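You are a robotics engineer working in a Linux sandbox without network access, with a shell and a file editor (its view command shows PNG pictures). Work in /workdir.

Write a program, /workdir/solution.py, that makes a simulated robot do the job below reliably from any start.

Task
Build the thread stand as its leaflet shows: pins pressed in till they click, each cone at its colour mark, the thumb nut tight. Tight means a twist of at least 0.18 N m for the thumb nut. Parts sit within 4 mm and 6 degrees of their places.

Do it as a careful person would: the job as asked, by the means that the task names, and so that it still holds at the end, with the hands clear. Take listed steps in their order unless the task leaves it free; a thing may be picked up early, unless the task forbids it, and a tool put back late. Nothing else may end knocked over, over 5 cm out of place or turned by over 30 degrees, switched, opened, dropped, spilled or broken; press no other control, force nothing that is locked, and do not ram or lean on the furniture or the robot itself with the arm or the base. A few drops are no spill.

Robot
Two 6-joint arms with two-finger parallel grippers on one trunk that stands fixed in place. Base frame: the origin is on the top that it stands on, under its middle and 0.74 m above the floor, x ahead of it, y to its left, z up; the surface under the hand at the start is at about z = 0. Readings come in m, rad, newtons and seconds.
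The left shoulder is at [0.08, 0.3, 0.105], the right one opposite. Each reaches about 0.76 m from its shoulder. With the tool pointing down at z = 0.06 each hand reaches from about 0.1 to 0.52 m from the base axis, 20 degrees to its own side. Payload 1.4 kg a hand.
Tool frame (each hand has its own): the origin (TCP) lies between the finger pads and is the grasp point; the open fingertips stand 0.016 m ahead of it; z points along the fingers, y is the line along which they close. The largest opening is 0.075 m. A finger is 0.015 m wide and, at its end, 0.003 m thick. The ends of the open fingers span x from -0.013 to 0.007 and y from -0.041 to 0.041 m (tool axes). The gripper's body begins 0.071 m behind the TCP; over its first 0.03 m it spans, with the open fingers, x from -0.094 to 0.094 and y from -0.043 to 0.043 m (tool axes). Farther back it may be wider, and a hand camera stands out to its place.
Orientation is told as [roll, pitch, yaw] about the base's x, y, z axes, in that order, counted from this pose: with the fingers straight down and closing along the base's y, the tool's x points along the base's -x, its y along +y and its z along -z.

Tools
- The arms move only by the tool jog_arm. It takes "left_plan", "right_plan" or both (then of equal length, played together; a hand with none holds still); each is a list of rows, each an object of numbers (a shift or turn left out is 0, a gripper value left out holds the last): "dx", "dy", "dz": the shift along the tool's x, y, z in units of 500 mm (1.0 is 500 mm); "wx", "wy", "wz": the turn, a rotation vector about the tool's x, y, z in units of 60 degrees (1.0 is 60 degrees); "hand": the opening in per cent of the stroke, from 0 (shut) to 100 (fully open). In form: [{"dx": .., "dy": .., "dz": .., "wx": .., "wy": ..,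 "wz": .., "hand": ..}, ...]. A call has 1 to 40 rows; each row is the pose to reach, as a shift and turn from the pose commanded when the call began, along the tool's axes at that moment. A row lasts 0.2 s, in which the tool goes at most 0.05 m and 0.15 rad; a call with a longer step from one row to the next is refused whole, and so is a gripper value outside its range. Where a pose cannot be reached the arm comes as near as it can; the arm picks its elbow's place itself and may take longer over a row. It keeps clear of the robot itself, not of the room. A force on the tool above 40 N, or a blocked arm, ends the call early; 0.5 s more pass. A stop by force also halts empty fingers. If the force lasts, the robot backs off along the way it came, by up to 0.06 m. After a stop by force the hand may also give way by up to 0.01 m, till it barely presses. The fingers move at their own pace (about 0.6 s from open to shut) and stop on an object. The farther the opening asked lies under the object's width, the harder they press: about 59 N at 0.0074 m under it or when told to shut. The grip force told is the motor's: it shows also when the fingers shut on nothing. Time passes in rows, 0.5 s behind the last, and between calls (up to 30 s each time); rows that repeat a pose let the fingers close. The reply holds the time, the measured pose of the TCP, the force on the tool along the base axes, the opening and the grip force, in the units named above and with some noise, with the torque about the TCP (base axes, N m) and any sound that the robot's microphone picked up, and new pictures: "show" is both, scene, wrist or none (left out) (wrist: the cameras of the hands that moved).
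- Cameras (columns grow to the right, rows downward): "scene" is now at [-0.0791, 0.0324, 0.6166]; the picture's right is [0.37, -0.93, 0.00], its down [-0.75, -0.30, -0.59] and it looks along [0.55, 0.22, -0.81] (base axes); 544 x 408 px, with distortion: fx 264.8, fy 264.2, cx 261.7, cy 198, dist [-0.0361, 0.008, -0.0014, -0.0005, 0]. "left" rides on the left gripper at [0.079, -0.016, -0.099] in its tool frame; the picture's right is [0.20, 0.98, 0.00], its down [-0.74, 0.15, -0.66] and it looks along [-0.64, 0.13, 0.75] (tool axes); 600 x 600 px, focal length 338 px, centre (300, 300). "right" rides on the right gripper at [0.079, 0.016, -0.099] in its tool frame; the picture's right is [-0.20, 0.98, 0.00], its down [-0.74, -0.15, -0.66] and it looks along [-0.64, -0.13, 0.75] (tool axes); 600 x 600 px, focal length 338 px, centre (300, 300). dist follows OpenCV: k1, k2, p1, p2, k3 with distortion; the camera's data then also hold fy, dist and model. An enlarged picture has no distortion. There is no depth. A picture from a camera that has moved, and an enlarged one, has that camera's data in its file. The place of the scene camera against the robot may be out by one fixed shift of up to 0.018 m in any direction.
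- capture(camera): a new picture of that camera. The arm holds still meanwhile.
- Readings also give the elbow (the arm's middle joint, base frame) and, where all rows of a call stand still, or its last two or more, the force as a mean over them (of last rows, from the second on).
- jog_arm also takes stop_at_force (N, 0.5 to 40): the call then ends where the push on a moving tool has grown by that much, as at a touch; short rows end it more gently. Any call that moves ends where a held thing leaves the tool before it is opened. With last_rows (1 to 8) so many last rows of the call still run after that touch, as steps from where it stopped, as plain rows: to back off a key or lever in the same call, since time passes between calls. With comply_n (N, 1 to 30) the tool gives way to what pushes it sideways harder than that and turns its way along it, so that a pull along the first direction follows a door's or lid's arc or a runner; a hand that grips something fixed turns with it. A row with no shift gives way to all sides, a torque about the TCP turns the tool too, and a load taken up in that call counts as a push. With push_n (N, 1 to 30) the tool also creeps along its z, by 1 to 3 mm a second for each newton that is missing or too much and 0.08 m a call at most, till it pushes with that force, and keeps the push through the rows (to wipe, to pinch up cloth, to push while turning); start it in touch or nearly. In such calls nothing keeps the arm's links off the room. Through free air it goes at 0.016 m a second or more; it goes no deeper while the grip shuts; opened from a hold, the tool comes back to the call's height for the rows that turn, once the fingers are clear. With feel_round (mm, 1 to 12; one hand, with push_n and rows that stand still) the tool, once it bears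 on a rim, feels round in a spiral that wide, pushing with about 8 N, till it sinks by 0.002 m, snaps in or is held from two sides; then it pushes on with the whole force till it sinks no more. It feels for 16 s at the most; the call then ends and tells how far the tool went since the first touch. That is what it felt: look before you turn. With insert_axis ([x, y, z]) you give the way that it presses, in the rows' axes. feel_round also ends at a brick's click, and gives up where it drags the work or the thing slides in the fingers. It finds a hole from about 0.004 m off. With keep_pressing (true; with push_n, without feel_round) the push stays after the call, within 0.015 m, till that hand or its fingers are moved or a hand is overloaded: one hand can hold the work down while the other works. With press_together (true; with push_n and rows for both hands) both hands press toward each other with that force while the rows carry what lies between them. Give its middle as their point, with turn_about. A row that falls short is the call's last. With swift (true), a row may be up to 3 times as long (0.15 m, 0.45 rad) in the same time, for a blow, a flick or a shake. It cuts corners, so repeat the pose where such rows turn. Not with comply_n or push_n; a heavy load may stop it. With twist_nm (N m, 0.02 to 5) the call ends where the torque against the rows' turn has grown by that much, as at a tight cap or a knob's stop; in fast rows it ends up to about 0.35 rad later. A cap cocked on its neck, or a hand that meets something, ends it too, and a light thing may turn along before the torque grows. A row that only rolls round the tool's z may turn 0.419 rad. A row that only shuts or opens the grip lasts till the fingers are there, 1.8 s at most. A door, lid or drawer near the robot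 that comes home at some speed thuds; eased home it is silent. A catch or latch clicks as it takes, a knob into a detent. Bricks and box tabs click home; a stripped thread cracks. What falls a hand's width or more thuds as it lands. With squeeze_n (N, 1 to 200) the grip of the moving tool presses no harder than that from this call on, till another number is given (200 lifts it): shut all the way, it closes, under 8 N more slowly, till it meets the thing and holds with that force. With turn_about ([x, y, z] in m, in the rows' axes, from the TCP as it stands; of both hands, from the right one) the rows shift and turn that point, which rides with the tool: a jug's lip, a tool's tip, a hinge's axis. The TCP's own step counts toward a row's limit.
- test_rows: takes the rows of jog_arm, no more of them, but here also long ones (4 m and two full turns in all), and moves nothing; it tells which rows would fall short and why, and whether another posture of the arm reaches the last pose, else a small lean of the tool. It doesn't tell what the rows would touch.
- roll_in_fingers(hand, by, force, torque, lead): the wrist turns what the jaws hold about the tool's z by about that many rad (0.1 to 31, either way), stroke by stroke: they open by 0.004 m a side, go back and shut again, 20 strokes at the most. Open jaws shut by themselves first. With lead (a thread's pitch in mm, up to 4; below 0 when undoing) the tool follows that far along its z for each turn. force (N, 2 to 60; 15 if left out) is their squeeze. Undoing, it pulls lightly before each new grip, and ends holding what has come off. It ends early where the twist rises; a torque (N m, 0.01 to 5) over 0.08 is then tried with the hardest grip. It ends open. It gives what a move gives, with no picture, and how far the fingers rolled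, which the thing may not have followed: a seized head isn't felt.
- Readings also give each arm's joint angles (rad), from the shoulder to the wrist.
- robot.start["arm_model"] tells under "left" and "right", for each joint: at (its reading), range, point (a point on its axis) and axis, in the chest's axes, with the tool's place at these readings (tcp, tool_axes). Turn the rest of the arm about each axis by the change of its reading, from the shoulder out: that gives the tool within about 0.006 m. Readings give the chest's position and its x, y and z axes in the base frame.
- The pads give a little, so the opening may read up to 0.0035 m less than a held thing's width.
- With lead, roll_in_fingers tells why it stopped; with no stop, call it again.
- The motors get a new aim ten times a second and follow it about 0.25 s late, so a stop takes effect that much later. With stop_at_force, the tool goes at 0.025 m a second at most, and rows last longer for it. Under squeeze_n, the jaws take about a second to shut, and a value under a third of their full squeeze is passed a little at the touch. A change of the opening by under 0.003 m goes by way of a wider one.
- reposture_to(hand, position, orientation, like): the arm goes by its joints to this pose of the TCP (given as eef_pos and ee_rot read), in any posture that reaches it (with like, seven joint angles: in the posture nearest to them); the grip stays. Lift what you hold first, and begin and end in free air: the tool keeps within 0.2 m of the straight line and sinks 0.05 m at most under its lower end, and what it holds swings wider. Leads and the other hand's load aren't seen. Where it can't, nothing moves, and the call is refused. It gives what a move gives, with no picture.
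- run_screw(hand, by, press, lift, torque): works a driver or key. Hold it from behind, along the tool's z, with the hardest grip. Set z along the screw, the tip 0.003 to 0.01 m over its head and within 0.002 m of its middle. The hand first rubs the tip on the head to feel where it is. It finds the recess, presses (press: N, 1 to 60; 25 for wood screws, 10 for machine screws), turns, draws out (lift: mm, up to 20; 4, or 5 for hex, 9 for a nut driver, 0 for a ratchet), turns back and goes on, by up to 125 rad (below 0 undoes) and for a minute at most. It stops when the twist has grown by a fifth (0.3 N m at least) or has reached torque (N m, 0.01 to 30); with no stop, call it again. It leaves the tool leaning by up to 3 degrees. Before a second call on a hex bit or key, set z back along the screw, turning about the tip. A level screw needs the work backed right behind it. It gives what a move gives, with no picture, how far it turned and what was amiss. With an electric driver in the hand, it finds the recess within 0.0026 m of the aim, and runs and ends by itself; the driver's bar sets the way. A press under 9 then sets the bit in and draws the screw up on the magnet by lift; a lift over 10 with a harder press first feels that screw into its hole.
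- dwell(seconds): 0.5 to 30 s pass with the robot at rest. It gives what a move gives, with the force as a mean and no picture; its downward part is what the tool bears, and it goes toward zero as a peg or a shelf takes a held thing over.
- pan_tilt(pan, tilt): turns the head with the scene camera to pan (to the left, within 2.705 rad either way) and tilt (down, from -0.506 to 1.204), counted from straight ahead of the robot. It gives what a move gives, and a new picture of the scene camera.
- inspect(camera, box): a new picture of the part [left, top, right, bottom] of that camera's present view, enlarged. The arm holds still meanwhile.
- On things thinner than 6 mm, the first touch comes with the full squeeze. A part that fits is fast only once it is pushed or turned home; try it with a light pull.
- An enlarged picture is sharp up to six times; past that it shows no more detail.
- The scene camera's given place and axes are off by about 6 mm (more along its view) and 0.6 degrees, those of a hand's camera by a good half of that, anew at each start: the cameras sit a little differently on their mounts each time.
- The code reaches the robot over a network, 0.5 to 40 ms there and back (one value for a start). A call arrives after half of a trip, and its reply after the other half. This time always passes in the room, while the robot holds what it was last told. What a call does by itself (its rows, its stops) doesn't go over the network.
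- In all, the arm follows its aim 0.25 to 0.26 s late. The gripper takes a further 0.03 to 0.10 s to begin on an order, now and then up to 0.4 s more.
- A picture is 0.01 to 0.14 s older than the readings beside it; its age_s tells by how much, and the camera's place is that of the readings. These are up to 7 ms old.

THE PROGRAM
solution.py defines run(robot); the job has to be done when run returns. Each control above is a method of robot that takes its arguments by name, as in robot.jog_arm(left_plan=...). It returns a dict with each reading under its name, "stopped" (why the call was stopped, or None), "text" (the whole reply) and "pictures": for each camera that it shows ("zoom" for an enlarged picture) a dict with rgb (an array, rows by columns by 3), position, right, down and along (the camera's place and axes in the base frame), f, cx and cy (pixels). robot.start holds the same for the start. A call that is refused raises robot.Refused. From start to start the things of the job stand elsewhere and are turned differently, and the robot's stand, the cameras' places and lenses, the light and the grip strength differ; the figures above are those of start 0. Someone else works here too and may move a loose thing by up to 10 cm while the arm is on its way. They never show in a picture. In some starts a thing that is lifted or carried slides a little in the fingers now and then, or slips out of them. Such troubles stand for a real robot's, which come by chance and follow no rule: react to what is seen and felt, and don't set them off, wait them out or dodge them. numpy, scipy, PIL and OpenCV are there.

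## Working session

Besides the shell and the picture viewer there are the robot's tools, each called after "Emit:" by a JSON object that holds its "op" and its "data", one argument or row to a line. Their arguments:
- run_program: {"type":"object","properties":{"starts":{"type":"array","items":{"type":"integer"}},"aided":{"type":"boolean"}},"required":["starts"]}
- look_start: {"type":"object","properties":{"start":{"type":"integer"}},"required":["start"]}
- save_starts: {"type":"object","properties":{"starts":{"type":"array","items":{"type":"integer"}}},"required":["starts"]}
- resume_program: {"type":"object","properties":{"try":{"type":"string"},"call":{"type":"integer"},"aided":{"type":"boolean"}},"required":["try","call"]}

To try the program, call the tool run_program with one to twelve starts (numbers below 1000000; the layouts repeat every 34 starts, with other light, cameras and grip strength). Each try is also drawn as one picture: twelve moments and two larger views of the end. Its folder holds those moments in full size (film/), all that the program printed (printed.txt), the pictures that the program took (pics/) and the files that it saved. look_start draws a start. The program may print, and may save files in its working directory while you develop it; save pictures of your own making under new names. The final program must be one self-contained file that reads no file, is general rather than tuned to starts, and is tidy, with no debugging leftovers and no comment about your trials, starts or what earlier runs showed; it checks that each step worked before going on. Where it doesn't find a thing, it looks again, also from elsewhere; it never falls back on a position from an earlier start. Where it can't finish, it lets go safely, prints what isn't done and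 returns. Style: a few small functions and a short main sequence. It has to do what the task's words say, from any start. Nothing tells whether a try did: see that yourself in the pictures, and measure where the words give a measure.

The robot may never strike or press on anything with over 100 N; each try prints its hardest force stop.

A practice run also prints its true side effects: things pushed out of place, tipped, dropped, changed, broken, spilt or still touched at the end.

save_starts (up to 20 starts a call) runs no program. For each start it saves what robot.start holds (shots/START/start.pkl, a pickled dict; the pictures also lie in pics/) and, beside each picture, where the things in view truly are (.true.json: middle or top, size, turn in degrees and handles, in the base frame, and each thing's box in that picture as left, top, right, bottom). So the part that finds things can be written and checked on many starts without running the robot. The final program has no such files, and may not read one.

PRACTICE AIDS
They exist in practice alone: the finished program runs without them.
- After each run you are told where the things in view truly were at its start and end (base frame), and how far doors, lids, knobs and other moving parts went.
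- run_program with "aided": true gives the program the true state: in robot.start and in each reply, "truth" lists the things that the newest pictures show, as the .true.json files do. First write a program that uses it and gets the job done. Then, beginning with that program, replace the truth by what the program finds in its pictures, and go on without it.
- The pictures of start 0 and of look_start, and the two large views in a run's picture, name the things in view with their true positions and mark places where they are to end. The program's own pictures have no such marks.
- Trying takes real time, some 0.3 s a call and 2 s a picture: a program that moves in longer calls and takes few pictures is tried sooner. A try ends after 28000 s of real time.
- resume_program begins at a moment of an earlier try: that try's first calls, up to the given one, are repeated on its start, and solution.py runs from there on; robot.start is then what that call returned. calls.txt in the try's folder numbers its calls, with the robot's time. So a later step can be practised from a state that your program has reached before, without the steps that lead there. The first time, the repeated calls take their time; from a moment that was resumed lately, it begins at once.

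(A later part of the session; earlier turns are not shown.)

```bash
cd /workdir && cat src/45_arm.py src/50_grips.py
```

```text
# ---------------------------------------------------------------- moving an arm

FRICTION = np.array([7.5, 19, 21, 23, 17, 16]) * 1e-3
STIFFNESS = np.array([80, 80, 80, 10, 10, 10])
TUCKED = np.array([0, -0.6, 2.0, 1.42, 0, 0])
PARKED = {hand: np.array([-0.5 * side, -0.7, 1.62, 0.5, 0, 1.5 * side]) for hand, side in SIDE.items()}
LINKS, FINGERS = len(LINK_RADII), 2 * len(FINGER_BALLS)
PADDING = np.repeat([0.012, 0, 0.004], [LINKS, FINGERS, len(BODY_BALLS) + len(CAMERA_BALLS)])


def ball_gaps(centres, radii, others, other_radii):
    squares = (centres ** 2).sum(-1)[..., None] + (others ** 2).sum(-1)[..., None, :]
    squares -= 2 * centres @ np.swapaxes(others, -1, -2)
    return (np.sqrt(np.maximum(squares, 0)) - radii[:, None] - other_radii).min((-1, -2))


def clearance(world, hand, q, solids, width=None, load=None):
    """For many motor angles, how far the arm and its load keep from the solids, the table and the arm itself."""
    centres, radii = world.balls(hand, q, width, load)
    radii[:len(PADDING)] += PADDING
    outer, outer_radii = centres[:, 3:], radii[3:]
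    gaps = np.minimum(distance(outer, np.concatenate([solids, FEET[hand]])), outer[..., 2]) - outer_radii
    own = ball_gaps(centres[:, LINKS:], radii[LINKS:], centres[:, :6], LINK_RADII[:6])
    return np.minimum(gaps.min(-1), own)


def row_lengths(hand, path):
    """The steps of a path of joint angles, as shares of the longest row."""
    poses = forward(hand, path)
    steps = six(inv(poses[:-1]) @ poses[1:])
    return np.max([norm(steps[:, :3], axis=1) / 0.05, norm(steps[:, 3:], axis=1) / 0.15,
                   abs(np.diff(path, axis=0)).max(1) / 0.2], axis=0)


def subdivided(path, counts):
    counts = np.broadcast_to(counts, len(path) - 1)
    return np.vstack([path[:1]] + [np.linspace(a, b, n + 1)[1:] for a, b, n in zip(path, path[1:], counts)])


def timed(hand, path, speed):
    """Joint angles row by row along a path, at a share of the top speed, with a soft start and end."""
    path = subdivided(np.array(path), 12)
    times = np.r_[0, np.cumsum(row_lengths(hand, path) / speed + 1e-9)]
    ticks = np.arange(int(min(times[-1] + 2.6, 2 * times[-1] + 1)))
    gone = np.r_[0, np.cumsum(np.minimum(np.minimum(ticks + 0.9, ticks[::-1] + 0.4) / 2, 1))]
    return np.transpose([np.interp(gone / gone[-1] * times[-1], times, joint) for joint in path.T])


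def route(world, hand, start, goal, gaps):
    """Motor angles on a short free way from start to goal, by a road map whose roads are tested as they are needed."""
    ends = np.array([start, goal])
    end_gaps = gaps(ends)

    def free(a, b):
        path = np.linspace(a, b, int(3 * row_lengths(hand, np.linspace(a, b, 6)).sum()) + 4)
        eased = end_gaps - 0.002 + 0.03 * abs(path[:, None] - ends).max(-1)
        needed = np.minimum(eased.min(1), 0.022)
        return (leeway(path).min() > min(0.03, leeway(ends).min() - 0.01)
                and all((gaps(path[k::3]) > needed[k::3]).all() for k in range(3)))

    if free(start, goal):
        return ends
    random = np.random.default_rng(0)
    raised = shifted(forward(hand, np.repeat(ends, 150, axis=0)), random.normal(0.05 * UP, 0.035, (300, 3)))
    middles = np.linspace(start, goal, 300) + random.normal(size=(300, 6)) * [0.3, 0.3, 0.3, 0.4, 0.3, 0.4]
    middles[:, 1:4] += random.random((300, 1)) * ([-0.1, 1.5, 0.9] - middles[:, 1:4])
    stops = np.vstack([inverse(hand, raised @ nudge(random.normal(size=(300, 6)) * np.repeat([0, 0.2], 3))), middles])
    stops = stops[leeway(stops) > 0.06]
    stops = np.vstack([ends, random.permutation(stops[gaps(stops) > 0.026])[:110]])
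    costs = norm((stops[:, None] - stops) * [1.5, 1.5, 1.2, 1, 1, 1], axis=-1) ** 1.15 + 0.15
    tested = set()
    for _ in range(700):
        before, way = dijkstra(costs, indices=1, return_predecessors=True)[1], [0]
        while way[-1] > 1 or len(way) == 1:
            way.append(before[way[-1]])
        if way[-1] < 0:
            break
        for a, b in zip(way, way[1:]):
            if (a, b) not in tested and not free(stops[a], stops[b]):
                costs[a, b] = costs[b, a] = np.inf
                break
            tested.add((a, b))
        else:
            return stops[way]
    raise Failed(f"no free way for the {hand} arm")


class Arm:
    """One arm. Its joints trail their command by their friction, so the command leads by what was last needed."""

    def __init__(self, world, hand):
        self.world, self.robot, self.hand = world, world.robot, hand
        self.command, self.leads = self.q.copy(), {-1: -FRICTION, 1: FRICTION}
        self.heard = ""

    @property
    def q(self):
        return self.world.joints[self.hand]

    @property
    def tool(self):
        return self.world.tool(self.hand)

    @property
    def width(self):
        return self.world.widths[self.hand]

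    @property
    def load(self):
        return next((part for part in self.world.parts if part.parent == self.hand), None)

    def jog(self, rows, **options):
        reply = self.world.note(self.robot.jog_arm(**{self.hand + "_plan": rows}, **options))
        self.heard += str(reply.get("sound", ""))
        return reply

    def relax(self, reply=None):
        """Makes the present pose the commanded one."""
        T = forward(self.hand, self.q)
        self.command = self.q.copy()
        try:
            angles = Rotation.from_matrix(T[:3, :3] @ DOWN).as_euler("xyz")
            self.world.note(self.robot.reposture_to(hand=self.hand, position=T[:3, 3].tolist(), orientation=angles.tolist()))
        except self.robot.Refused:
            pass

    def play(self, commands, opening=None, **options):
        """Sends joint angles as rows, and fails where the arm is stopped or falls short."""
        path = np.vstack([self.command, np.clip(commands, LOWEST, HIGHEST)])
        path = subdivided(path, (row_lengths(self.hand, path) / 0.95).astype(int) + 1)[1:]
        grip = {} if opening is None else {"hand": float(min(100 * opening / STROKE, 100))}
        for piece in np.array_split(path, (len(path) - 1) // 40 + 1):
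            steps = six(inv(forward(self.hand, self.command)) @ forward(self.hand, piece)) / np.repeat([0.5, 60 * DEG], 3)
            reply = self.jog([dict(zip(("dx", "dy", "dz", "wx", "wy", "wz"), step), **grip) for step in steps.tolist()], **options)
            self.command = piece[-1]
            if reply["stopped"] or any("reach" in key for key in reply):
                self.relax()
                raise Stopped(f"the {self.hand} arm was stopped: {reply['stopped'] or 'out of reach'}")

    def led(self, path):
        """The commands that make the joints follow a path."""
        steps = np.diff(path, axis=0)
        return path[1:] + np.where(steps > 0, self.leads[1], self.leads[-1]) * np.minimum(abs(steps) / 3e-4, 1)

    def follow(self, path, speed, opening=None, learn=True):
        path = timed(self.hand, [self.q, *path], speed)
        commands = self.led(path)
        self.play(np.vstack([commands[0] + path[0] - path[1], commands]), opening)
        for way in (-1, 1) if learn else ():
            lead = way * np.clip(way * (self.command - self.q), 0.4 * FRICTION, 1.8 * FRICTION)
            self.leads[way] = np.where(way * (path[-1] - path[-2]) > 3e-4, lead, self.leads[way])

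    def motors(self, T):
        q = self.world.belief.motors(self.hand, T)
        if leeway(q).min() < 0:
            raise Failed(f"out of the {self.hand} arm's reach")
        return q

    def slide(self, T, speed=0.25, opening=None, learn=True):
        """Takes the tool straight to a pose."""
        self.follow(self.motors(between(self.tool, T, np.linspace(0, 1, 7)[1:])), speed, opening, learn)

    def miss(self, T, tip=(0, 0, 0)):
        return point(T, tip) - point(self.tool, tip)

    def settle(self, T, tolerance=0.0005, tip=(0, 0, 0)):
        """Brings a point of the tool's frame to where a pose has it, through free air."""
        for count in range(5):
            if count and norm(self.miss(T, tip)) < tolerance:
                break
            self.slide(T)

    def travel(self, goal, opening=None):
        """Goes to motor angles round all that is in the way."""
        world, other, part = self.world, OTHER[self.hand], self.load
        solids, other_arm = world.solids(self.hand, part), world.balls(other, world.joints[other])
        load = part and np.c_[carry(world.belief.own(part), part.balls[:, :3]), part.balls[:, 3]]
        bulky = np.r_[:LINKS, LINKS:len(other_arm[1]):4, -1]

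        def gaps(q):
            apart = ball_gaps(*world.balls(self.hand, q, None, load), other_arm[0][bulky], other_arm[1][bulky] + 0.02)
            return np.minimum(apart, clearance(world, self.hand, q, solids, None, load))

        if abs(goal - self.q).max() > 0.03:
            self.follow(route(world, self.hand, self.q, goal, gaps)[1:], 0.65 if part else 0.85, learn=False)
        if opening is not None and abs(opening - self.width) > 0.003:
            self.open(opening)

    def open(self, width):
        self.jog([{"hand": float(min(100 * width / STROKE, 100))}])

    def shut(self, force):
        self.jog([{"hand": 0}], squeeze_n=force)

    def push(self, T, force, tip=(0, 0, 0), shakes=4):
        """Holds the tool at a pose and pushes with a force at a point of its frame, shaking the friction off."""
        wrench = np.r_[force, np.cross(T[:3, :3] @ tip, force)]
        q = self.motors(T)
        aim = q + jacobian(self.hand, q + self.world.belief.joint_error(self.hand, q)).T @ wrench / STIFFNESS
        ramp = np.linspace(self.command, aim, 3 + int(norm(force) / 5))[1:]
        self.play(np.vstack([ramp, aim + np.outer((-1) ** np.arange(shakes), FRICTION * [1, 1, -1, 1, -1, 1]).repeat(2, 0), aim]))


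# ---------------------------------------------------------------- choosing how to hold a part

TIP, PAD = np.array([-0.001, 0, 0.01]), np.array([-0.002, 0, 0.004])
Grip = namedtuple("Grip", "pose width cost")


def grips(place, leans, best_lean, width, cost=0.0, axes=np.eye(3), pad=TIP):
    """Tool poses in a part's frame, with the pads about a place (mm) and the fingers leaning by these degrees."""
    return [Grip(pose(np.multiply(place, MM), axes @ turn(1, -lean * DEG) @ DOWN) @ pose(-pad), width * MM,
                 cost + min(((lean - best_lean) / 45) ** 2, 2)) for lean in leans]


def all_round(step):
    return [*range(-180, -60, 20), *range(-60, 61, step), *range(80, 180, 20)]


GRIPS = {
    "pin": grips(68 * UP, range(-30, 76, 10), 25, 8, pad=PAD) + grips(40 * UP, all_round(30), 25, 8, 3),
    "dish": grips(11.5 * UP, all_round(12), 25, 58),
    "holder": grips(11.5 * UP, all_round(12), 20, 33),
    "cone": grips(80 * UP, range(-84, 85, 12), 25, 36) + grips(50 * UP, all_round(15), 0, 41, 0.6),
    "mast": [grip for width, axes in ((12, np.eye(3)), (16, turn(2, np.pi / 2)))
             for height, cost, pad in ((170, 0, PAD), (140, 0.2, PAD), (95, 1, TIP))
             for grip in grips(height * UP, range(-108, 109, 12), 50, width, cost, axes, pad)],
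    "bar": [grip for x, cost in ((0, 0), (-35, 0.3), (-70, 1.5), (70, 2.5))
            for grip in grips((x, 0, 3), range(-32, 49, 8), 25, 18, cost)]
           + [grip for x, cost in ((28, 0), (-60, 1.5)) for side in (1, -1)
              for grip in grips((x, 0, 4), range(-30, 31, 15), 0, 8, cost, turn(0, side * np.pi / 2), PAD)],
    "nut": grips(11.5 * UP, all_round(15) + [22, 38, 70], 30, 28),
}
SPINS = {"mast": 2, "bar": 2}
SQUEEZE = {"pin": 200, "dish": 25, "holder": 30, "cone": 30, "mast": 200, "bar": 200, "nut": 200}
TAKING_GAP, LEAVING_GAP, LIFT, BACK_OFF = 0.024, 0.014, 0.035, 0.045


def backed(T, length=BACK_OFF):
    """The tool drawn back from a grip."""
    return shifted(T, length * unit(0.35 * UP - T[..., :3, 2]))


def hold_costs(world, part, hand, tools, grip, gap, rise, solids, watched=None):
    """What each of these tool poses costs: the fingers, opened by a gap, must get in or out, and the part must rise."""
    q = world.belief.motors(hand, np.array([tools, backed(tools, BACK_OFF / 2), backed(tools),
                                            shifted(tools, UP * rise / 2), shifted(tools, UP * rise)]))
    room = leeway(q).min(0)
    costs = np.where(room > 0.045, 0.04 / np.maximum(room - 0.02, 0.01) + (q[0, :, 4:] ** 2) @ [0.4, 0.12], np.inf)
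    at = np.flatnonzero(np.isfinite(costs))
    if len(at):
        with_part = np.concatenate([solids, placed(part.solids, tools[0] @ inv(grip.pose))])
        opened = clearance(world, hand, q[:3, at].reshape(-1, 6), with_part, min(grip.width + gap, STROKE))
        risen = clearance(world, hand, q[3:, at].reshape(-1, 6), solids, grip.width)
        gaps = np.r_[opened, risen].reshape(5, -1)
        costs[at] += np.where(gaps.min(0) > 0.0005, grip.cost + (0.002 / np.maximum(gaps, 0.001)).sum(0), np.inf)
        if watched is not None:
            centres, radii = world.balls(hand, q[4, at], grip.width)
            costs[at] += 0.8 * (sight_gap(world.camera("scene")[:3, 3], watched[None], centres, radii)[:, 0] < 0.006)
    return costs


def ways_to_hold(world, part, hand, T, gap, rise, choices=None, watched=None):
    """For each grip of a part that is at T, or turned in a way that looks the same: the least cost and its tool pose."""
    count = SPINS.get(part.kind, 24)
    turned, solids = T @ spin(np.arange(count) * 2 * np.pi / count), world.solids(hand, part)
    ways = []
    for grip in choices or GRIPS[part.kind]:
        costs = hold_costs(world, part, hand, turned @ grip.pose, grip, gap, rise, solids, watched)
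        ways.append((costs.min(), turned[costs.argmin()] @ grip.pose))
    return [np.array(column) for column in zip(*ways)]
```

```bash
cd /workdir && cat src/55_finding.py src/60_handling.py
```

```text
# ---------------------------------------------------------------- finding things

# Hue (degrees) and its leeway, the range of saturation, and the range of brightness against the table's.
PAINT = {"yellow": (48, 12, 0.62, 1, 0.3, 9), "green": (130, 35, 0.4, 1, 0.12, 9), "red": (356, 13, 0.55, 1, 0.2, 9),
         "blue": (225, 20, 0.45, 1, 0.2, 9), "holder": (0, 180, 0, 0.6, 0, 0.45), "bar": (0, 180, 0, 0.6, 0, 0.5),
         "dish": (0, 180, 0, 0.3, 0.7, 9), "nut": (36, 12, 0.68, 1, 0.2, 9), "wood": (31, 14, 0.3, 0.75, 0.4, 9),
         "base": (225, 50, 0.08, 0.45, 0.35, 0.95), "table": (0, 180, 0, 0.22, 0.5, 9),
         "pin": (0, 180, 0, 1, 0, 9), "mast": (0, 180, 0, 1, 0, 9)}
CELL = 0.004
GRID = np.moveaxis(np.mgrid[0.02:0.62:CELL, -0.95:0.95:CELL, 0:1][..., 0], 0, -1)


def painted(hsv, paint):
    hue, leeway_, low, high, dim, bright = PAINT[paint]
    return ((abs(wrap(hsv[..., 0] - hue, 360)) <= leeway_) & (hsv[..., 1] >= low) & (hsv[..., 1] <= high)
            & (hsv[..., 2] >= dim) & (hsv[..., 2] <= bright))


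def top_view(world, views, height, *but):
    """The colours of the work area as seen from above, right for things at this height; NaN where it is hidden."""
    points = GRID.reshape(-1, 3) + height * UP
    hsv, off_centre = np.full(points.shape, np.nan), np.full(len(points), np.inf)
    for view in views:
        pixels = view.pixels(carry(inv(world.belief.camera(view)), points))
        off = norm(pixels - view.centre, axis=1)
        better = world.in_sight(view, *but)(points) & (off < off_centre)
        hsv[better], off_centre[better] = view.colours(pixels[better]), off[better]
    return hsv.reshape(GRID.shape)


def best_stamp(layers, yaws):
    """The level pose at which oblongs (mask, weight, x, y, half x, half y; mm) cover most of their masks."""
    offsets = np.moveaxis(np.mgrid[-55:56, -55:56], 0, -1) * CELL / MM
    best = (-np.inf, None)
    for yaw in yaws:
        local, score = offsets @ turn(2, yaw)[:2, :2], 0
        for mask, weight, *oblong in layers:
            stamp = (abs(local - oblong[:2]) <= oblong[2:]).all(-1).astype("f4")
            score += weight * cv2.filter2D(mask.astype("f4"), -1, stamp / stamp.sum(), borderType=cv2.BORDER_CONSTANT)
        if score.max() > best[0]:
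            best = (score.max(), pose(GRID.reshape(-1, 3)[score.argmax()], turn(2, yaw)))
    return best[1]


def find_slab(world, views, part):
    """Finds the base or one of the two wooden boards."""
    hsv = top_view(world, views, 0.016, part)
    wood = painted(hsv, "wood") & (ground(world, GRID) == 0)
    if part.kind == "base":
        marks = np.any([painted(hsv, colour) for colour in THREAD], axis=0) & ~wood
        layers = [(marks, 0.25, x / MM, MARK_Y / MM, 18, 8) for x in HOLES]
        layers += [(painted(hsv, "base"), 1, 0, 8, 160, 40), (marks, -1, 0, 8, 160, 40)]
        T = best_stamp(layers, np.arange(0, 360, 4) * DEG)
    elif part.kind == "rack":
        T = best_stamp([(wood, 1, 0, 0, 145, 125), (painted(hsv, "bar"), 0.4, 0, 102, 140, 9)], np.arange(-6, 7, 2) * DEG)
    else:
        T = best_stamp([(wood, 1, 0, 0, 130, 125), (painted(hsv, "table"), -1, 0, 0, 130, 125)], np.arange(-6, 7, 2) * DEG)
    return confirm(world, views, world.add(part, T, [9, 9, 0.05, 0.02, 0.02, 2]), 0.55)


def confirm(world, views, part, least_share):
    """Keeps a newly entered part only if a view shows it there."""
    if max([world.measure(view, part, least_share=least_share) or 0 for view in views]) >= least_share:
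        return True
    world.lose(part)
    return False


def stances(part):
    """The poses in which a part may rest on a level plane, with its middle over the origin."""
    lying = {"cone": 94, "holder": 100, "pin": 91.5, "mast": 90, "nut": 90}
    yaws = turn(2, np.arange(0, 360, 18 if part.size < 0.07 else 6) * DEG)
    turns = list(yaws[:30]) if part.kind == "bar" else [] if part.kind in ("pin", "mast") else [np.eye(3)]
    if part.kind in lying:
        turns += list(yaws @ turn(0, lying[part.kind] * DEG))
    if part.kind in ("dish", "holder"):
        turns += [DOWN] + list(yaws[::2] @ turn(0, (20 if part.kind == "dish" else 30) * DEG))
    poses = pose(R=np.array(turns)) @ pose(-part.middle)
    return shifted(poses, -np.outer((carry(poses, part.balls[:, :3])[..., 2] - part.balls[:, 3]).min(1), UP))


def ground(world, places):
    """The height of the table, a board or the base under places."""
    heights = np.zeros(places.shape[:-1])
    for kind, top in (("board", BOARD_TOP), ("rack", RACK_TOP), ("base", BASE_TOP)):
        for slab in world.all(kind):
            heights[distance(places * [1, 1, 0] + 0.002 * UP, placed(slab.solids, world.where(slab))) < 0] = top
    return heights


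def may_show(view, part, pixels, scale):
    """Which pixels have a part's colour, and edges around them; scale is in pixels a metre."""
    def around(mask, size):
        return view.at(cv2.blur(mask.astype("f4"), (int(size * scale) + 1,) * 2), pixels)

    coloured, edges = painted(view.hsv, part.colour or part.kind), np.hypot(*np.gradient(view.tones(1)[..., 1])) > 0.025
    if part.kind in ("dish", "pin", "mast"):
        return (around(coloured, 0.03) > 0.7) & (around(edges, 0.02) > 0.04) & (around(edges, 0.05) > 0.06)
    return (around(coloured, 0.015) > 0.6) & (around(coloured, 0.1) < 0.7)


def guesses(world, view, part, near=None):
    """Poses at which a view may show a part, each with a score."""
    camera, in_sight, resting = world.belief.camera(view), world.in_sight(view), stances(part)
    places = GRID.reshape(-1, 3).copy()
    places = places if near is None else places[norm(places[:, :2] - near[:2], axis=1) < 0.2]
    places[:, 2] = ground(world, places) + point(resting[0], part.middle)[2]
    places = places[in_sight(places)]
    local = carry(inv(camera), places)
    likely = may_show(view, part, view.pixels(local), view.f / np.median(np.r_[local[:, 2], 0.5]))
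    places, found = places[likely], []
    patches = np.unique((places[:, :2] // 0.06) @ [100, 1], return_inverse=True)[1]
    for patch in (places[patches == k] for k in np.unique(patches)):
        reach, rays, tried = 0.0022 * view.f / norm(patch[0] - camera[:3, 3]), patch - camera[:3, 3], []
        for stance in resting:
            rise = point(stance, part.middle)[2]
            middles = patch + rays * (rise - point(resting[0], part.middle)[2]) / rays[:, 2:]
            middles += rays * (ground(world, middles) + rise - middles[:, 2])[:, None] / rays[:, 2:]
            poses = shifted(stance, middles - rise * UP)
            T = inv(camera) @ poses[len(poses) // 2]
            rows = part.edges(inv(T)[:3, 3])
            rows = rows[::len(rows) // 60 + 1]
            scores = edge_scores(view, rows, traced(view, T, rows)[1], inv(camera) @ poses, reach)
            tried.append((scores.max(), poses[scores.argmax()]))
        found.append(sorted(tried, key=lambda each: -each[0])[:3] + tried[:1])
    return found


def judged(world, view, part, T):
    """Fits a part that is guessed at T to a view. Gives how well edges and colour then match, and the fitted pose."""
    camera, in_sight = world.belief.camera(view), world.in_sight(view)

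    def edges_at(seen):
        rows = part.edges(inv(seen)[:3, 3])
        return rows[in_sight(carry(camera @ seen, rows[:, :3]))]

    fit = fit_edges(view, edges_at, inv(camera) @ T, spread(resting_doubt(T), pose(part.middle, T[:3, :3].T)))
    if fit is None:
        return 0, T
    rows, everything = edges_at(fit.pose), part.edges(inv(fit.pose)[:3, 3])
    match = fit.share * min(1, len(rows) / len(everything) / 2 + 0.55)
    rows = rows[(rows[:, 9:] == everything[0, 9:]).all(1)]
    if part.kind in ("cone", "holder", "nut", "bar") and len(rows):
        pixels, normals = traced(view, fit.pose, rows)
        inside, outside = (painted(view.colours(pixels + side * normals * view.f / fit.pose[2, 3]), part.colour or part.kind)
                           for side in (0.003, -0.003))
        match *= min(1, 0.1 + inside.mean()) * (1 - 0.6 * outside.mean())
    return match, camera @ fit.pose


def resting_doubt(T):
    return [5, 5, 1, 1.5, 1.5, 5] if abs(T[2, 2]) > 0.99 else [6, 6, 5, 7, 7, 8]


def find_loose(world, views, parts, near=None):
    """Finds some parts that look alike, as far as the views show them."""
    model, matches = parts[0], []
    found = [(each[0][0], view, each) for view in views for each in guesses(world, view, model, near)]
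    for _, view, each in sorted(found, key=lambda entry: -entry[0])[:6 + 5 * len(parts)]:
        place = point(each[0][1], model.middle)
        if not any(match > 0.85 and norm(point(T, model.middle) - place) < 0.02 for match, T, _ in matches):
            fits = [judged(world, view, model, T) for _, T in each]
            matches.append((*max(fits, key=lambda fit: fit[0] + 0.06 * (tilt(fit[1]) < 0.1)), view))
    parts = list(parts)
    for match, T, view in sorted(matches, key=lambda entry: -entry[0]):
        if parts and match > 0.6 and judged(world, view, model, T)[0] > 0.66:
            others = [placed(other.solids, world.where(other)) for other in world.parts]
            if distance(point(T, model.middle), np.concatenate(others)) > 0.002:
                if confirm(world, [view], world.add(parts[-1], T, np.multiply(resting_doubt(T), [3, 3, 1, 1, 1, 1])), 0.6):
                    parts.pop()


def find_racked(world, views, parts):
    """Finds the pins, the mast and the bar in the places that the fittings board has for them."""
    for rack in world.all("rack"):
        places = [("pin", pose(place)) for place in RACK_PINS]
        for kind, T in places + [("mast", pose(RACK_MAST, turn(2, np.pi / 2))), ("bar", pose(RACK_BAR))]:
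            part = next((part for part in parts if part.kind == kind and part not in world.parts), None)
            there = world.where(rack) @ T
            if part and all(norm((world.where(other) - there)[:3, 3]) > 0.02 for other in world.all(kind)):
                doubt = [4, 3, 0.3, 0.3, 0.1, 1.5] if kind == "bar" else [0.3, 0.3, 0.3, 0.7, 0.7, 1]
                confirm(world, views, world.add(part, T, doubt, rack), 0.45)


def find(world, views, parts, near=None):
    """Finds those of the parts that are not known yet, as far as the views show them. Gives the ones still missing."""
    for part in parts:
        if part.kind in ("base", "rack", "board") and part not in world.parts:
            find_slab(world, views, part)
    find_racked(world, views, parts)
    for name in dict.fromkeys(part.name for part in parts if part.kind in GRIPS):
        alike = [part for part in parts if part.name == name and part not in world.parts]
        if alike:
            find_loose(world, views, alike, near)
    return [part for part in parts if part not in world.parts]


# ---------------------------------------------------------------- taking parts and letting them go

class Lost(Failed):
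    """A part is not where it was thought to be."""

    def __init__(self, part):
        super().__init__(f"the {part.name} is not where it was")
        self.part = part


def use(world, hand):
    """An arm, after the other has gone out of its way."""
    other = world.arms[OTHER[hand]]
    if not other.load:
        other.travel(PARKED[other.hand])
    return world.arms[hand]


def straying(world, part):
    """Covariance of a move that a part may have made unseen: slid in the fingers, or pushed over the table."""
    if part.parent in SIDE:
        return spread([4, 0.4, 4, 1, 7, 1], inv(world.belief.own(part)) @ pose(PAD))
    level = pose(part.middle, world.where(part)[:3, :3].T)
    return spread([5, 5, 0, 0, 0, 2] if part.kind in ("base", "rack", "board") else [7, 7, 2, 2, 2, 5], level)


def sight(world, camera, part, *others, place=None, radius=None):
    """Measures a part, after some others near it, in a new picture. Gives the share of its edges that were found."""
    place = point(world.where(part), part.middle) if place is None else place
    view = world.look(camera, place, radius or part.size + 0.035)
    return [world.measure(view, each, straying(world, each)) for each in (*others, part)][-1]


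def grasp(world, arm, part, grip):
    """Shuts the fingers on a part, which they centre and square, and checks that they hold it."""
    T = inv(arm.tool) @ world.where(part)
    arm.shut(SQUEEZE[part.kind])
    if not -0.0055 < arm.width - grip.width < 0.004:
        arm.open(grip.width + TAKING_GAP)
        arm.slide(backed(arm.tool))
        raise Failed(f"the fingers missed the {part.name}")
    turns = spin(np.arange(0, 2 * np.pi, 2 * np.pi / SPINS.get(part.kind, 360)))
    errors = six(T @ turns @ grip.pose)
    error = errors[norm(errors[:, 3:], axis=1).argmin()] * [1, 0, 1, 0, 1, 0]
    anchor = nudge(error) @ inv(grip.pose)
    world.belief.put(part, anchor, [1.2, 0.6, 1.2, 0.8, 2, 0.8], arm.hand, inv(anchor) @ pose(PAD))
    part.held_width = arm.width


def check_hold(world, arm, part):
    if arm.width < min(part.held_width - 0.003, 0.7 * part.held_width):
        world.add(part, world.where(part), [20] * 6)
        raise Lost(part)


def reach_for(world, arm, part, tool, grip):
    """Brings the open fingers round a part by sight. Tells False if the part is not where the reach was planned for."""
    before = world.where(part)
    held = inv(before) @ tool
    support = [part.parent] if isinstance(part.parent, Part) else []
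    arm.travel(arm.motors(backed(tool)), grip.width + TAKING_GAP)
    for length in (0.022, 0):
        if (sight(world, arm.hand, part, *support) or 0) < 0.5 and length and (sight(world, "scene", part) or 0) < 0.5:
            raise Lost(part)
        move = six(inv(tool) @ world.where(part) @ held)
        if length and (norm(move[:3]) > 0.007 or norm(move[3:]) > 7 * DEG):
            return False
        arm.settle(backed(world.where(part) @ held, length), 0.003 if length else 0.0012)
    return True


def take(world, hand, part, later_costs):
    """Picks a part up with the grip that costs least, now and later."""
    arm = use(world, hand)
    for _ in range(4):
        costs, tools = ways_to_hold(world, part, hand, world.where(part), TAKING_GAP, LIFT)
        best = (costs + later_costs).argmin()
        if not np.isfinite((costs + later_costs)[best]):
            break
        if reach_for(world, arm, part, tools[best], GRIPS[part.kind][best]):
            grasp(world, arm, part, GRIPS[part.kind][best])
            arm.slide(shifted(arm.tool, LIFT * UP), 0.15, learn=False)
            check_hold(world, arm, part)
            sight(world, hand, part)
            return arm
    raise Failed(f"found no way to take the {part.name}")


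def present_grip(world, part):
    return Grip(inv(world.belief.own(part)), part.held_width + 0.002, 0)
```

```bash
cd /workdir && cat dev/trace.py dev/t1.py dev/t2.py s1.py w1.py w2.py; python3 lay.py | head -40
```

```text
# ---- development tracing (not part of the final program)
import pickle,time,os,traceback
np.set_printoptions(precision=1,suppress=True,linewidth=250)
LOG=open('log.txt','w');MD=np.repeat([MM,DEG],3);os.makedirs('ov',exist_ok=True)
FITS=open('fits.pkl','wb')
ST=dict(clock=0,n=0,truth={},reply=None)
def log(*a): print('%6.1f'%ST['clock'],*a,file=LOG,flush=True)
_note=World.note
def note(s,r):
    ST['clock']=r['clock'];ST['reply']=r
    for k in r:
        if not k.startswith(('left_','right_')) and 'allow a turn' not in k and k not in('clock','text','pictures','truth','chest position','chest axes','head pan, tilt','arm_model') and r[k]: log('  !',k,r[k])
    return _note(s,r)
World.note=note
def overlay(W,v,p,c,rows=None):
    if not hasattr(v,'ov'): v.ov=(255*(v.rgb/255)**.75).astype('u1');ST['n']+=1;v.id=ST['n']
    P=W.belief.where(p,v.joints);T=inv(W.belief.camera(v))@P;rows=p.edges(inv(T)[:3,3]);rows=rows[W.in_sight(v,p)(carry(P,rows[:,:3]))]
    for u in v.pixels(carry(T,rows[:,:3])): cv2.circle(v.ov,(int((u[0]-.5)*16),int((u[1]-.5)*16)),10,c,-1,cv2.LINE_AA,4)
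    cv2.imwrite('ov/%03d.jpg'%v.id,v.ov[...,::-1],[1,92]);return len(rows)
_measure=World.measure
def measure(s,v,p,*a,**k):
    rel=lambda:inv(s.belief.camera(v))@s.belief.where(p,v.joints)@pose(p.middle)
    T0=rel();sh=_measure(s,v,p,*a,**k)
    if sh is not None or not ST.get('quiet'):
        n=overlay(s,v,p,(0,255,0) if (sh or 0)>=.5 else (255,0,0));log(f'  see#{v.id} {v.name} {p.name} share {sh or 0:.2f} of {n} d',six(inv(T0)@rel())/MD)
    if sh and sh>.4: pickle.dump((v.id,v.name,v.f,v.centre,p.kind,p.colour,rel()@pose(-p.middle),sh),FITS);FITS.flush();cv2.imwrite('ov/%03d_raw.jpg'%v.id,v.rgb[...,::-1],[1,96])
    return sh
World.measure=measure
def traced_call(owner,name):
    f=owner[name] if isinstance(owner,dict) else getattr(owner,name)
    def g(*a,**k):
        log(name,*[x.name if isinstance(x,Part) else x.hand if isinstance(x,Arm) else x for x in a if isinstance(x,(Part,Arm,str))])
        try: return f(*a,**k)
        except Failed as e: log(' FAIL in',name,e);raise
    if isinstance(owner,dict): owner[name]=g
    else: setattr(owner,name,g)
_slide=Arm.slide
def slide(s,T,*a,**k):
    m=s.miss(T);_slide(s,T,*a,**k);log('  slide',m/MM,'miss',s.miss(T)/MM,'lead',(s.command-s.q)*1e3,'F',np.array(ST['reply'][s.hand+'_ft_force']),'w %.1f'%(s.width*1e3))
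Arm.slide=slide
_push=Arm.push
def push(s,T,F,*a,**k):
    _push(s,T,F,*a,**k);r=ST['reply'];w=np.r_[r[s.hand+'_ft_force'],r[s.hand+'_ft_torque']]
    log('  push',F,'miss',s.miss(T)/MM,'lead',(s.command-s.q)*1e3,'F',w[:3],'tau*10',jacobian(s.hand,s.q).T@w*10)
Arm.push=push
_shut=Arm.shut
def shut(s,f): _shut(s,f);log('  shut w %.1f'%(s.width*1e3),ST['reply'][s.hand+'_finger_force'])
Arm.shut=shut
traced_call(Arm,'travel')
for n in 'take reach_for grasp fit hand_over put_down survey find search calibrate tighten fetch recover install check_fitted'.split():
    if n in globals(): traced_call(globals(),n)
_vi=View.__init__
def vi(s,name,picture,*a,**k): _vi(s,name,picture,*a,**k);s.picture=picture
View.__init__=vi
NAMES={'thread stand base':'base','cone dish':'dish','cone holder':'holder','steel mast':'mast','thread guide bar':'bar','spool pin':'pin','thumb nut':'nut','fittings board':'rack','cone board':'board'}
def begin(robot):
    W=World(robot);W.arms={h:Arm(W,h) for h in SIDE};truth={}
    for h,a in W.arms.items():
        W.measure_fingers(W.view(h,W.pictures[h]))
        T=a.tool;a.follow([a.motors(pose(T[:3,3]+.05*UP,turn(1,-.2)@T[:3,:3])),TUCKED,PARKED[h]],.8,learn=False)
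    V=[]
    for y in(.66,.33,0,-.33,-.66):
        for x in(.18,.45): V.append(W.look('scene',np.array([x,y,.03]),.2))
    pickle.dump(dict(start=robot.start,tiles=[v.picture for v in V],joints=W.joints),open('out.pkl','wb'))
    parts=[Part(k) for k in('base','rack','board')]+[Part('cone',c) for c in THREAD]+[Part(k) for k in['holder']*4+['dish']*4+['nut']+['pin']*4+['mast','bar']]
    ST['quiet']=1;log([p.name for p in find(W,V,find(W,V,parts))]);ST['quiet']=0
    rack=W.all('rack')[0];base=W.all('base')[0]
    W.furniture.append(placed(wrapped([(160,80,0),(160,600,0),(355,80,270),(355,600,270),(400,80,0)],[(-1,0,.72),(0,1,0),(0,-1,0),UP,-UP,(1,0,0)]),W.where(rack)))
    for h in SIDE:
        a=use(W,h);a.travel(TUCKED+[heading(W.where(base)[:3,3]-shoulder(h))-.4*SIDE[h],0,0,0,0,0]);v=W.look(h);W.measure_fingers(v)
        for p in(base,rack,W.all('board')[0]): W.measure(v,p)
    for k in('nut','cone','holder','dish','mast'):
        p=W.all(k)[0];sight(W,'scene',p,place=point(W.where(p),(0,0,.2)) if k=='mast' else None,radius=.03)
    a=use(W,'left');p=W.all('nut')[0];c,tools=ways_to_hold(W,p,'left',W.where(p),.04,.03,grips(11.5*UP,[42],0,28));a.travel(a.motors(backed(tools[0],.03)));sight(W,'left',p,radius=.025)
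    return W,base,rack
def run(robot):
  try:
    W,base,rack=begin(robot)
    for n,(p,x) in enumerate(zip(W.all('pin'),HOLES)):
        seat=lambda:W.where(base)@pose((x,0,.018));h='right'
        a=take(W,h,p,ways_to_hold(W,p,h,shifted(seat(),-.012*UP),LEAVING_GAP,.035,None,seat()[:3,3])[0])
        c,tools=ways_to_hold(W,p,h,seat(),LEAVING_GAP,.025,[present_grip(W,p)],seat()[:3,3]);S=inv(seat())@tools[0]@W.belief.own(p)
        goal=lambda g,off=(0,0,0):shifted(seat()@S,g*UP+off)@inv(W.belief.own(p));tip=lambda:W.belief.own(p)[:3,3]
        rel=lambda:log('    rel',six(inv(seat()@S)@W.where(p))/MD)
        a.travel(a.motors(goal(.025)))
        for g in(.012,.004):
            a.settle(goal(g),.0007,tip())
            for cam in(h,'scene'): sight(W,cam,p,base,place=seat()[:3,3]+.02*UP,radius=.07);rel()
        off=np.array([0,[0,0,.0015,.0025][n],0])
        a.settle(goal(.002,off),.0004,tip());rel()
        if n<3:
            a.slide(goal(-.005,off),.05,learn=False);rel()
            for F in(4,10,16,22,28):
                z=point(inv(seat()),W.where(p)[:3,3])[2];a.push(goal(z-.001,off),-F*UP,tip());rel()
                if 'click' in ST['reply']['text']: break
        else:
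            r=a.jog([{}]*5,push_n=20,feel_round=4,insert_axis=(a.tool[:3,:3].T@-UP).tolist());log(r['text'][:600]);rel()
        sight(W,h,p,base,place=seat()[:3,3],radius=.04)
        a.relax();rel();a.open(.025);W.add(p,inv(W.where(base))@W.where(p),[1,1,3,1,1,1],base);a.slide(backed(a.tool));sight(W,h,p,base);log('own',six(W.belief.own(p))/MD)
  except Exception: log(traceback.format_exc())
def run(robot):
    W=World(robot);W.arms={h:Arm(W,h) for h in SIDE};rng=np.random.default_rng(1);out=[]
    for h,a in W.arms.items():
        a.relax();T=a.tool;a.follow([a.motors(pose(T[:3,3]+.05*UP,turn(1,-.2)@T[:3,:3])),TUCKED],.8,learn=False)
    S=FRICTION*[1,1,-1,1,-1,1];alt=lambda a,b,n,r:np.repeat(np.r_[np.linspace(a,b,n)*(-1)**np.arange(n)],r)
    P=dict(A=alt(1.9,.7,6,2),B=alt(2.6,1,10,1),C=alt(1.3,.5,6,2),D=alt(1.8,.8,10,1),G=alt(1.5,1.5,6,1),H=alt(2,2,6,1),I=alt(1.2,1.2,4,2),J=alt(1.6,.6,8,2))
    for h,q0 in(('right',[1.0,.3,1.5,.9,.2,.3]),('left',[-.9,.5,1.1,.8,-.3,.8])):
        a=W.arms[h];a.follow([np.array(q0)],.8);T0=forward(h,q0)
        for n in range(5):
            for k,p in P.items():
                q=inverse(h,shifted(T0,rng.normal(size=3)*.003));a.play(q+np.outer(np.r_[p,0],S));out.append((h,k,q,a.q.copy()))
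            q=inverse(h,T0);a.play(q+np.outer(np.r_[P['A'],0],S));path=inverse(h,shifted(T0,-np.outer(np.linspace(0,.008,6),UP)))
            a.play(path+.9*FRICTION*np.clip((path[-1]-path[0])/.003,-1,1));out.append((h,'E',path[-1],a.q.copy()))
        a.follow([TUCKED],.8)
    pickle.dump(out,open('out.pkl','wb'))
from w1 import *
NAMES={'thread stand base':'base','cone dish':'dish','cone holder':'holder','steel mast':'mast','thread guide bar':'bar','spool pin':'pin','thumb nut':'nut','fittings board':'rack','cone board':'board'}
import lay
def job_parts(): return [Part(k) for k in('base','rack','board')]+[Part('cone',c) for c in THREAD]+[Part(k) for k in['holder']*4+['dish']*4+['nut']+['pin']*4+['mast','bar']]
def report(W,s,truth):
    o=''
    for p in W.parts:
        T=W.where(p);c=point(T,p.middle);ts=[t for t in truth if NAMES.get(t['name'],t['name'].replace('thread ',''))==p.name]
        t=min(ts,key=lambda t:norm(c-t['centre']),default=None)
        if t is None or norm(c-t['centre'])>.025 or abs(tilt(T)/DEG-t['tilt'])>8 or t['tilt']>5: o+=f" {p.name}({c[0]*100:.0f},{c[1]*100:.0f} T{tilt(T)/DEG:.0f}"+(f"/{t['tilt']} e{norm(c-t['centre'])*1e3:.0f})" if t else '?)')
    return o
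if __name__=='__main__':
  for d in sys.argv[1:]:
    s=int(d.split('start')[1]);o=pickle.load(open(f'{d}/out.pkl','rb'));r=R();r.start=o['start'];W=World(r)
    W.joints=o.get('joints') or {h:np.array([-.5*k,-.8,1.9,.2,0,1.5*k]) for h,k in SIDE.items()}
    V=[W.view('scene',p) for p in o['tiles'] if 'dist' not in p];t0=time.time()
    miss=find(W,V,job_parts());miss=find(W,V,miss)
    print(s,'%.0fs'%(time.time()-t0),'MISSING',[p.name for p in miss],report(W,s,o.get('truth',[])+lay.things(s%34)),flush=True)
    mont([overlay(W,v,W.parts) for v in V[:9]],3,out=f'/tmp/s{s}.png')
from lib import *
class R: pass
def base_truth(t): return pose([*t['centre'][:2],0],turn(2,t['yaw']*DEG))@pose((0,.008,0))
def overlay(W,v,parts,k=1):
    im=cv2.resize(v.rgb,None,fx=k,fy=k)
    for p in parts:
        T=inv(W.belief.camera(v))@W.belief.where(p,v.joints);rows=p.edges(inv(T)[:3,3]);rows=rows[W.in_sight(v,p)(carry(W.belief.where(p,v.joints),rows[:,:3]))]
        dots(im,v.pixels(carry(T,rows[:,:3])),k=k)
    return im
if __name__=='__main__':
  ims=[]
  for s in(7,12,15,26):
    o=pickle.load(open(f'runs/008_start{s}/out.pkl','rb'));r=R();r.start=o['start'];W=World(r)
    for h in SIDE: W.measure_fingers(W.view(h,r.start['pictures'][h]))
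    B=base_truth([t for t in o['truth'] if 'base' in t['name']][0]);b=W.add(Part('base'),B,[20,20,.05,.02,.02,3])
    W.joints={h:np.array([-.5*k,-.8,1.9,.2,0,1.5*k]) for h,k in SIDE.items()}
    t0=time.time()
    print(s,[W.measure(W.view('scene',p),b) for p in o['tiles'] if 'dist' not in p],six(inv(B)@W.where(b))/MD,time.time()-t0)
    for h,q,e,rep in o['cal']:
        W.note(rep);v=W.view(h,rep['pictures'][h]);T0=inv(W.belief.camera(v))@W.where(b);t0=time.time();sh=W.measure(v,b);T1=inv(W.belief.camera(v))@W.where(b)
        print(h,round(sh,2),six(inv(T0)@T1)/MD,six(inv(B)@W.where(b))[[0,1,5]]/MD[[0,1,5]],round(time.time()-t0,2))
        if s==12 and len(ims)<3: ims.append(overlay(W,v,[b]))
  mont(ims,3,scale=.9)
from w1 import *
def calibrated(s):
    o=pickle.load(open(f'runs/008_start{s}/out.pkl','rb'));r=R();r.start=o['start'];W=World(r)
    for h in SIDE: W.measure_fingers(W.view(h,r.start['pictures'][h]))
    B=base_truth([t for t in o['truth'] if 'base' in t['name']][0]);b=W.add(Part('base'),B,[1,1,.05,.02,.02,.5])
    for h,q,e,rep in o['cal'][::5]: W.note(rep);W.measure(W.view(h,rep['pictures'][h]),b)
    W.joints={h:np.array([-.5*k,-.8,1.9,.2,0,1.5*k]) for h,k in SIDE.items()}
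    V=[W.view('scene',p) for p in o['tiles'] if 'dist' not in p]
    for v in V: W.measure(v,b)
    return o,W,V
if __name__=='__main__':
  o,W,V=calibrated(26)
  for t in o['truth']:
    if any(k in t['name'] for k in('board','mast','bar','leaf','nut','shirt')): print({k:v for k,v in t.items() if k!='box'})
  for z,L in((.012,[(1247,48),(1387,171),(116,485),(281,598),(103,727)]),(.016,[(865,579),(1413,579),(765,1019),(960,1181),(225,1028),(21,1204)]),(.024,[(1421,612),(1454,618),(1429,764),(1467,773)]),(0,[(275,573),(1399,574)])):
    for u in L:
        v=V[u[0]//544+3*(u[1]//410)];print(v.on_level(W.belief.camera(v),[u[0]%544,u[1]%410],z)*1e3,end=' ')
    print()
  v=V[5];C=W.belief.camera(v)
  for z in(.05,.1,.15): print(v.on_level(C,[1404-1088,0],z))
  im=[]
  for s,k,box in((26,7,(100,30,180,130)),): im.append(cv2.resize(V[k].rgb[box[1]:box[3],box[0]:box[2]],None,fx=6,fy=6,interpolation=cv2.INTER_CUBIC))
  mont(im+[f'runs/006_start12/{n}.png' for n in('holder','cone','dish','bar','pin1')],3,scale=.8)
0 BASE(32,20 y-9) M(48,-16) blu(47,38 y173 T94 z21) gre(38,69) d(25,70) d(8,53) d(19,35) d(29,58) h(18,-14) h(25,-24) h(50,-23) h(45,-8)
1 BASE(32,15 y-178) M(48,-36) blu(45,31) gre(29,55) red(46,47) yel(46,38) d(16,43) d(30,39) d(38,51 y126 T22 z16) d(30,29) h(19,-22) h(22,-10) h(47,-44)
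2 BASE(36,6 y-90) M(48,-36) blu(47,26) gre(43,55) red(45,46) yel(46,38) d(14,47) d(28,29) d(38,30) d(48,12) h(24,6) h(46,-30) h(32,-37) h(26,-12)
3 BASE(43,14 y-92) M(48,-26) blu(46,39) gre(37,65) red(45,66) yel(48,48) d(23,63) d(38,37) d(21,20) d(15,40) h(48,-13) h(18,-19) h(30,-35) h(50,-20)
4 BASE(27,16 y-64) M(48,-26) blu(42,40) gre(39,64) red(47,58) yel(46,48) d(28,57) d(10,51) d(29,46) d(16,42) h(33,-20) h(47,2) h(46,-35 y-166 T100 z15) h(20,-21)
5 BASE(36,26 y-90) M(48,-16) blu(47,43) gre(35,65) red(46,68) yel(45,52) d(26,68) d(9,48) d(36,46) d(18,39) h(49,12) h(20,-20) h(22,15) h(45,-2)
6 BASE(31,6 y-90) M(43,-36) blu(41,29) gre(32,60 y-10 T92 z23) red(44,46) yel(42,37) d(14,48) d(25,38) d(17,20) d(14,6) h(29,-22) h(12,-18) h(18,-11) h(31,-27)
7 BASE(27,-12 y17) M(48,-56) blu(45,8) gre(32,39 y-16 T94 z22) red(47,28) yel(44,18) d(26,34) d(15,15) d(13,4) d(34,6) h(35,-57) h(25,-46) h(20,-51) h(20,-62)
8 BASE(44,-26 y-86) M(48,-66) blu(46,-12 y-13 T94 z40) gre(33,20) red(48,28 y167 T79 z34) yel(43,9) d(15,-2) d(19,11) d(22,-28) d(17,23) h(33,-61) h(19,-34) h(19,-68) h(40,-74)
9 BASE(26,3 y-4) M(48,-46) blu(46,19) gre(32,44) red(56,50 y172 T92 z23) yel(42,28) d(19,16) d(24,26 y-28 T25 z17) d(22,-10) d(37,19) h(50,-31) h(24,-55) h(21,-18) h(17,-26)
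10 BASE(34,12 y-88) M(48,-30) blu(47,38) yel(48,48) d(33,66) d(32,44) d(25,53) d(15,22) h(19,12) h(47,-38) h(27,-19) h(23,6)
11 BASE(25,11 y6) M(48,-26) blu(46,39) gre(29,72 y175 T94 z22) red(49,55) yel(46,48) d(12,43) d(23,25) d(45,67) d(19,64) h(30,-34) h(20,-14 y49 T30 z26) h(45,-2) h(24,-24)
12 BASE(26,8 y-1) M(48,-36) blu(45,18 y8 T94 z22) red(46,50) yel(47,37) d(29,28) d(14,45) d(17,31) d(28,37) h(18,-34) h(48,-25) h(41,-8) h(32,-35)
13 BASE(26,-3 y180) M(48,-46) blu(46,16) gre(30,49 y130 T94 z22) red(41,45) yel(47,34) d(17,21) d(28,19) d(36,22) h(26,-56) h(47,-57 y-175 T100 z15) h(34,-47) h(17,-42)
14 BASE(35,6 y-91) M(48,-36) blu(51,16 y-174 T94 z22) red(47,58 y-11 T83 z31) yel(48,38) d(14,52) d(21,14) d(18,-1) d(28,33) h(18,-22) h(37,-44) h(27,-46) h(19,-38)
15 BASE(39,5 y-86) M(48,-36) blu(46,29) gre(37,47) red(51,55) yel(45,39) d(19,35) d(37,31) d(12,0) d(18,47) h(45,-46 y-165 T100 z15) h(28,-23) h(20,-37) h(34,-38)
16 BASE(34,5 y-83) M(48,-36) blu(48,29) gre(41,54) red(49,46) yel(47,37) d(11,46) d(20,11) d(24,37 y-146 T24 z17) d(28,58) h(46,-2) h(30,-33) h(17,-20 y60 T100 z15)
17 BASE(28,6 y177) M(48,-36) blu(46,22) red(49,46) yel(43,38) d(18,19) d(22,38 y70 T16 z13) d(35,19) d(32,30) h(32,-6) h(51,-32) h(35,-31)
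18 BASE(31,-8 y-17) M(48,-46) blu(46,19) gre(37,35) red(48,40) yel(49,30) d(38,23) d(37,46) d(45,9) d(16,19) h(27,-37) h(49,-56 y-165 T100 z15) h(41,-22)
19 BASE(36,6 y-90) M(48,-36) blu(47,26) gre(29,50) red(46,47) yel(48,37) d(16,32) d(37,27) d(21,12) d(37,54) h(47,-1) h(17,-20) h(24,-6) h(49,-26)
20 BASE(36,26 y-90) M(48,-16) blu(46,35 y-167 T94 z22) gre(37,67) red(49,78 y-17 T79 z33) yel(49,59) d(12,48) d(22,31) d(32,77) d(24,40) h(20,11) h(34,-13) h(40,-23) h(48,12)
21 BASE(30,5 y-178) M(48,-26) blu(46,39) gre(30,57) yel(57,46 y-98 T82 z32) d(27,66) d(23,29) d(11,53) d(22,19) h(29,-12) h(33,-35) h(52,-36 y24 T100 z15) h(36,-27)
22 BASE(36,-25 y-88) M(48,-66) blu(46,-1) gre(37,25) red(55,27 y173 T94 z22) yel(43,9) d(38,-1) d(22,-17) d(28,16) d(11,-3) h(46,-51) h(19,-32) h(34,-54) h(41,-75)
23 BASE(35,-24 y-99) M(48,-66) blu(46,0) gre(37,17) red(48,23) yel(48,9) d(39,25) d(14,0) d(16,-10) d(21,9) h(20,-47) h(26,-52) h(15,-67 y-85 T100 z15) h(34,-74)
24 BASE(35,26 y-91) M(48,-16) blu(48,51) gre(28,68) red(46,69) yel(44,60) d(14,69) d(7,51) d(21,29) d(35,49) h(26,-24) h(17,-4) h(23,-14) h(33,-4)
25 BASE(32,11 y8) M(48,-26) blu(47,40) gre(31,69 y168 T94 z21) red(36,70 y-7 T94 z22) yel(46,48) d(12,53) d(42,31) d(37,39) h(32,-14) h(22,-1) h(32,-35 y-8 T100 z15) h(48,-21)
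26 BASE(40,16 y104) M(48,-26) blu(45,38) red(42,69 y-179 T86 z28) yel(46,46) d(10,57) d(25,48) d(15,41) d(24,29) h(18,-1) h(48,-16) h(18,-14 y96 T100 z15) h(41,-32 y-162 T32 z26)
27 BASE(24,9 y-5) M(48,-30) blu(46,34) yel(48,42) d(20,61) d(13,46) d(22,27) d(36,27) h(25,-38) h(20,-27) h(25,-6) h(19,-12)
28 BASE(29,6 y166) M(48,-26) blu(46,39) red(42,64) yel(48,47) d(14,52) d(44,23) d(20,23) d(30,32) h(46,-36) h(31,-36) h(18,-24) h(49,-14)
29 BASE(32,19 y-1) M(48,-16) blu(47,43) gre(33,78 y12 T94 z22) yel(48,60) d(12,47) d(16,61) d(36,43 y-21 T14 z13) d(37,30) h(28,-5) h(24,-14) h(37,-22) h(32,-13)
30 BASE(25,5 y65) M(48,-36) blu(47,26) red(46,47) yel(49,36) d(13,44) d(16,56) d(47,17) d(37,35) h(24,-29) h(32,-42) h(23,-36) h(28,-21)
31 BASE(32,23 y-168) M(48,-16) blu(46,49) gre(42,75) yel(47,57) d(32,38) d(12,47) d(28,69) d(37,49) h(46,9) h(17,3) h(25,-25) h(28,-6)
32 BASE(36,16 y-90) M(48,-26) blu(48,28 y180 T94 z22) gre(40,54) red(55,68 y177 T93 z22) yel(48,50) d(14,42) d(8,54) d(37,66) d(17,34) h(20,14) h(33,-25) h(48,-20) h(30,-32)
33 BASE(35,-14 y-89) M(48,-56) blu(47,-2 y-168 T94 z22) gre(36,33) red(46,34) yel(40,18) d(23,31 y45 T17 z14) d(10,-16) d(31,17) d(10,10) h(18,-56) h(24,-65) h(32,-42) h(24,-28)
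{'thread stand base': {(0.33, 0.12, 0.035)}, 'steel mast': {(0.016, 0.012, 0.225)}, 'thread guide bar': {(0.284, 0.018, 0.008)}, 'blue thread cone': {(0.049, 0.049, 0.11)}, 'green thread cone': {(0.049, 0.049, 0.11)}, 'cone dish': {(0.058, 0.058, 0.013)}, 'cone holder': {(0.035, 0.033, 0.04)}, 'spool pin': {(0.012, 0.012, 0.096)}, 'red thread cone': {(0.049, 0.049, 0.11)}, 'yellow thread cone': {(0.049, 0.049, 0.11)}}
```

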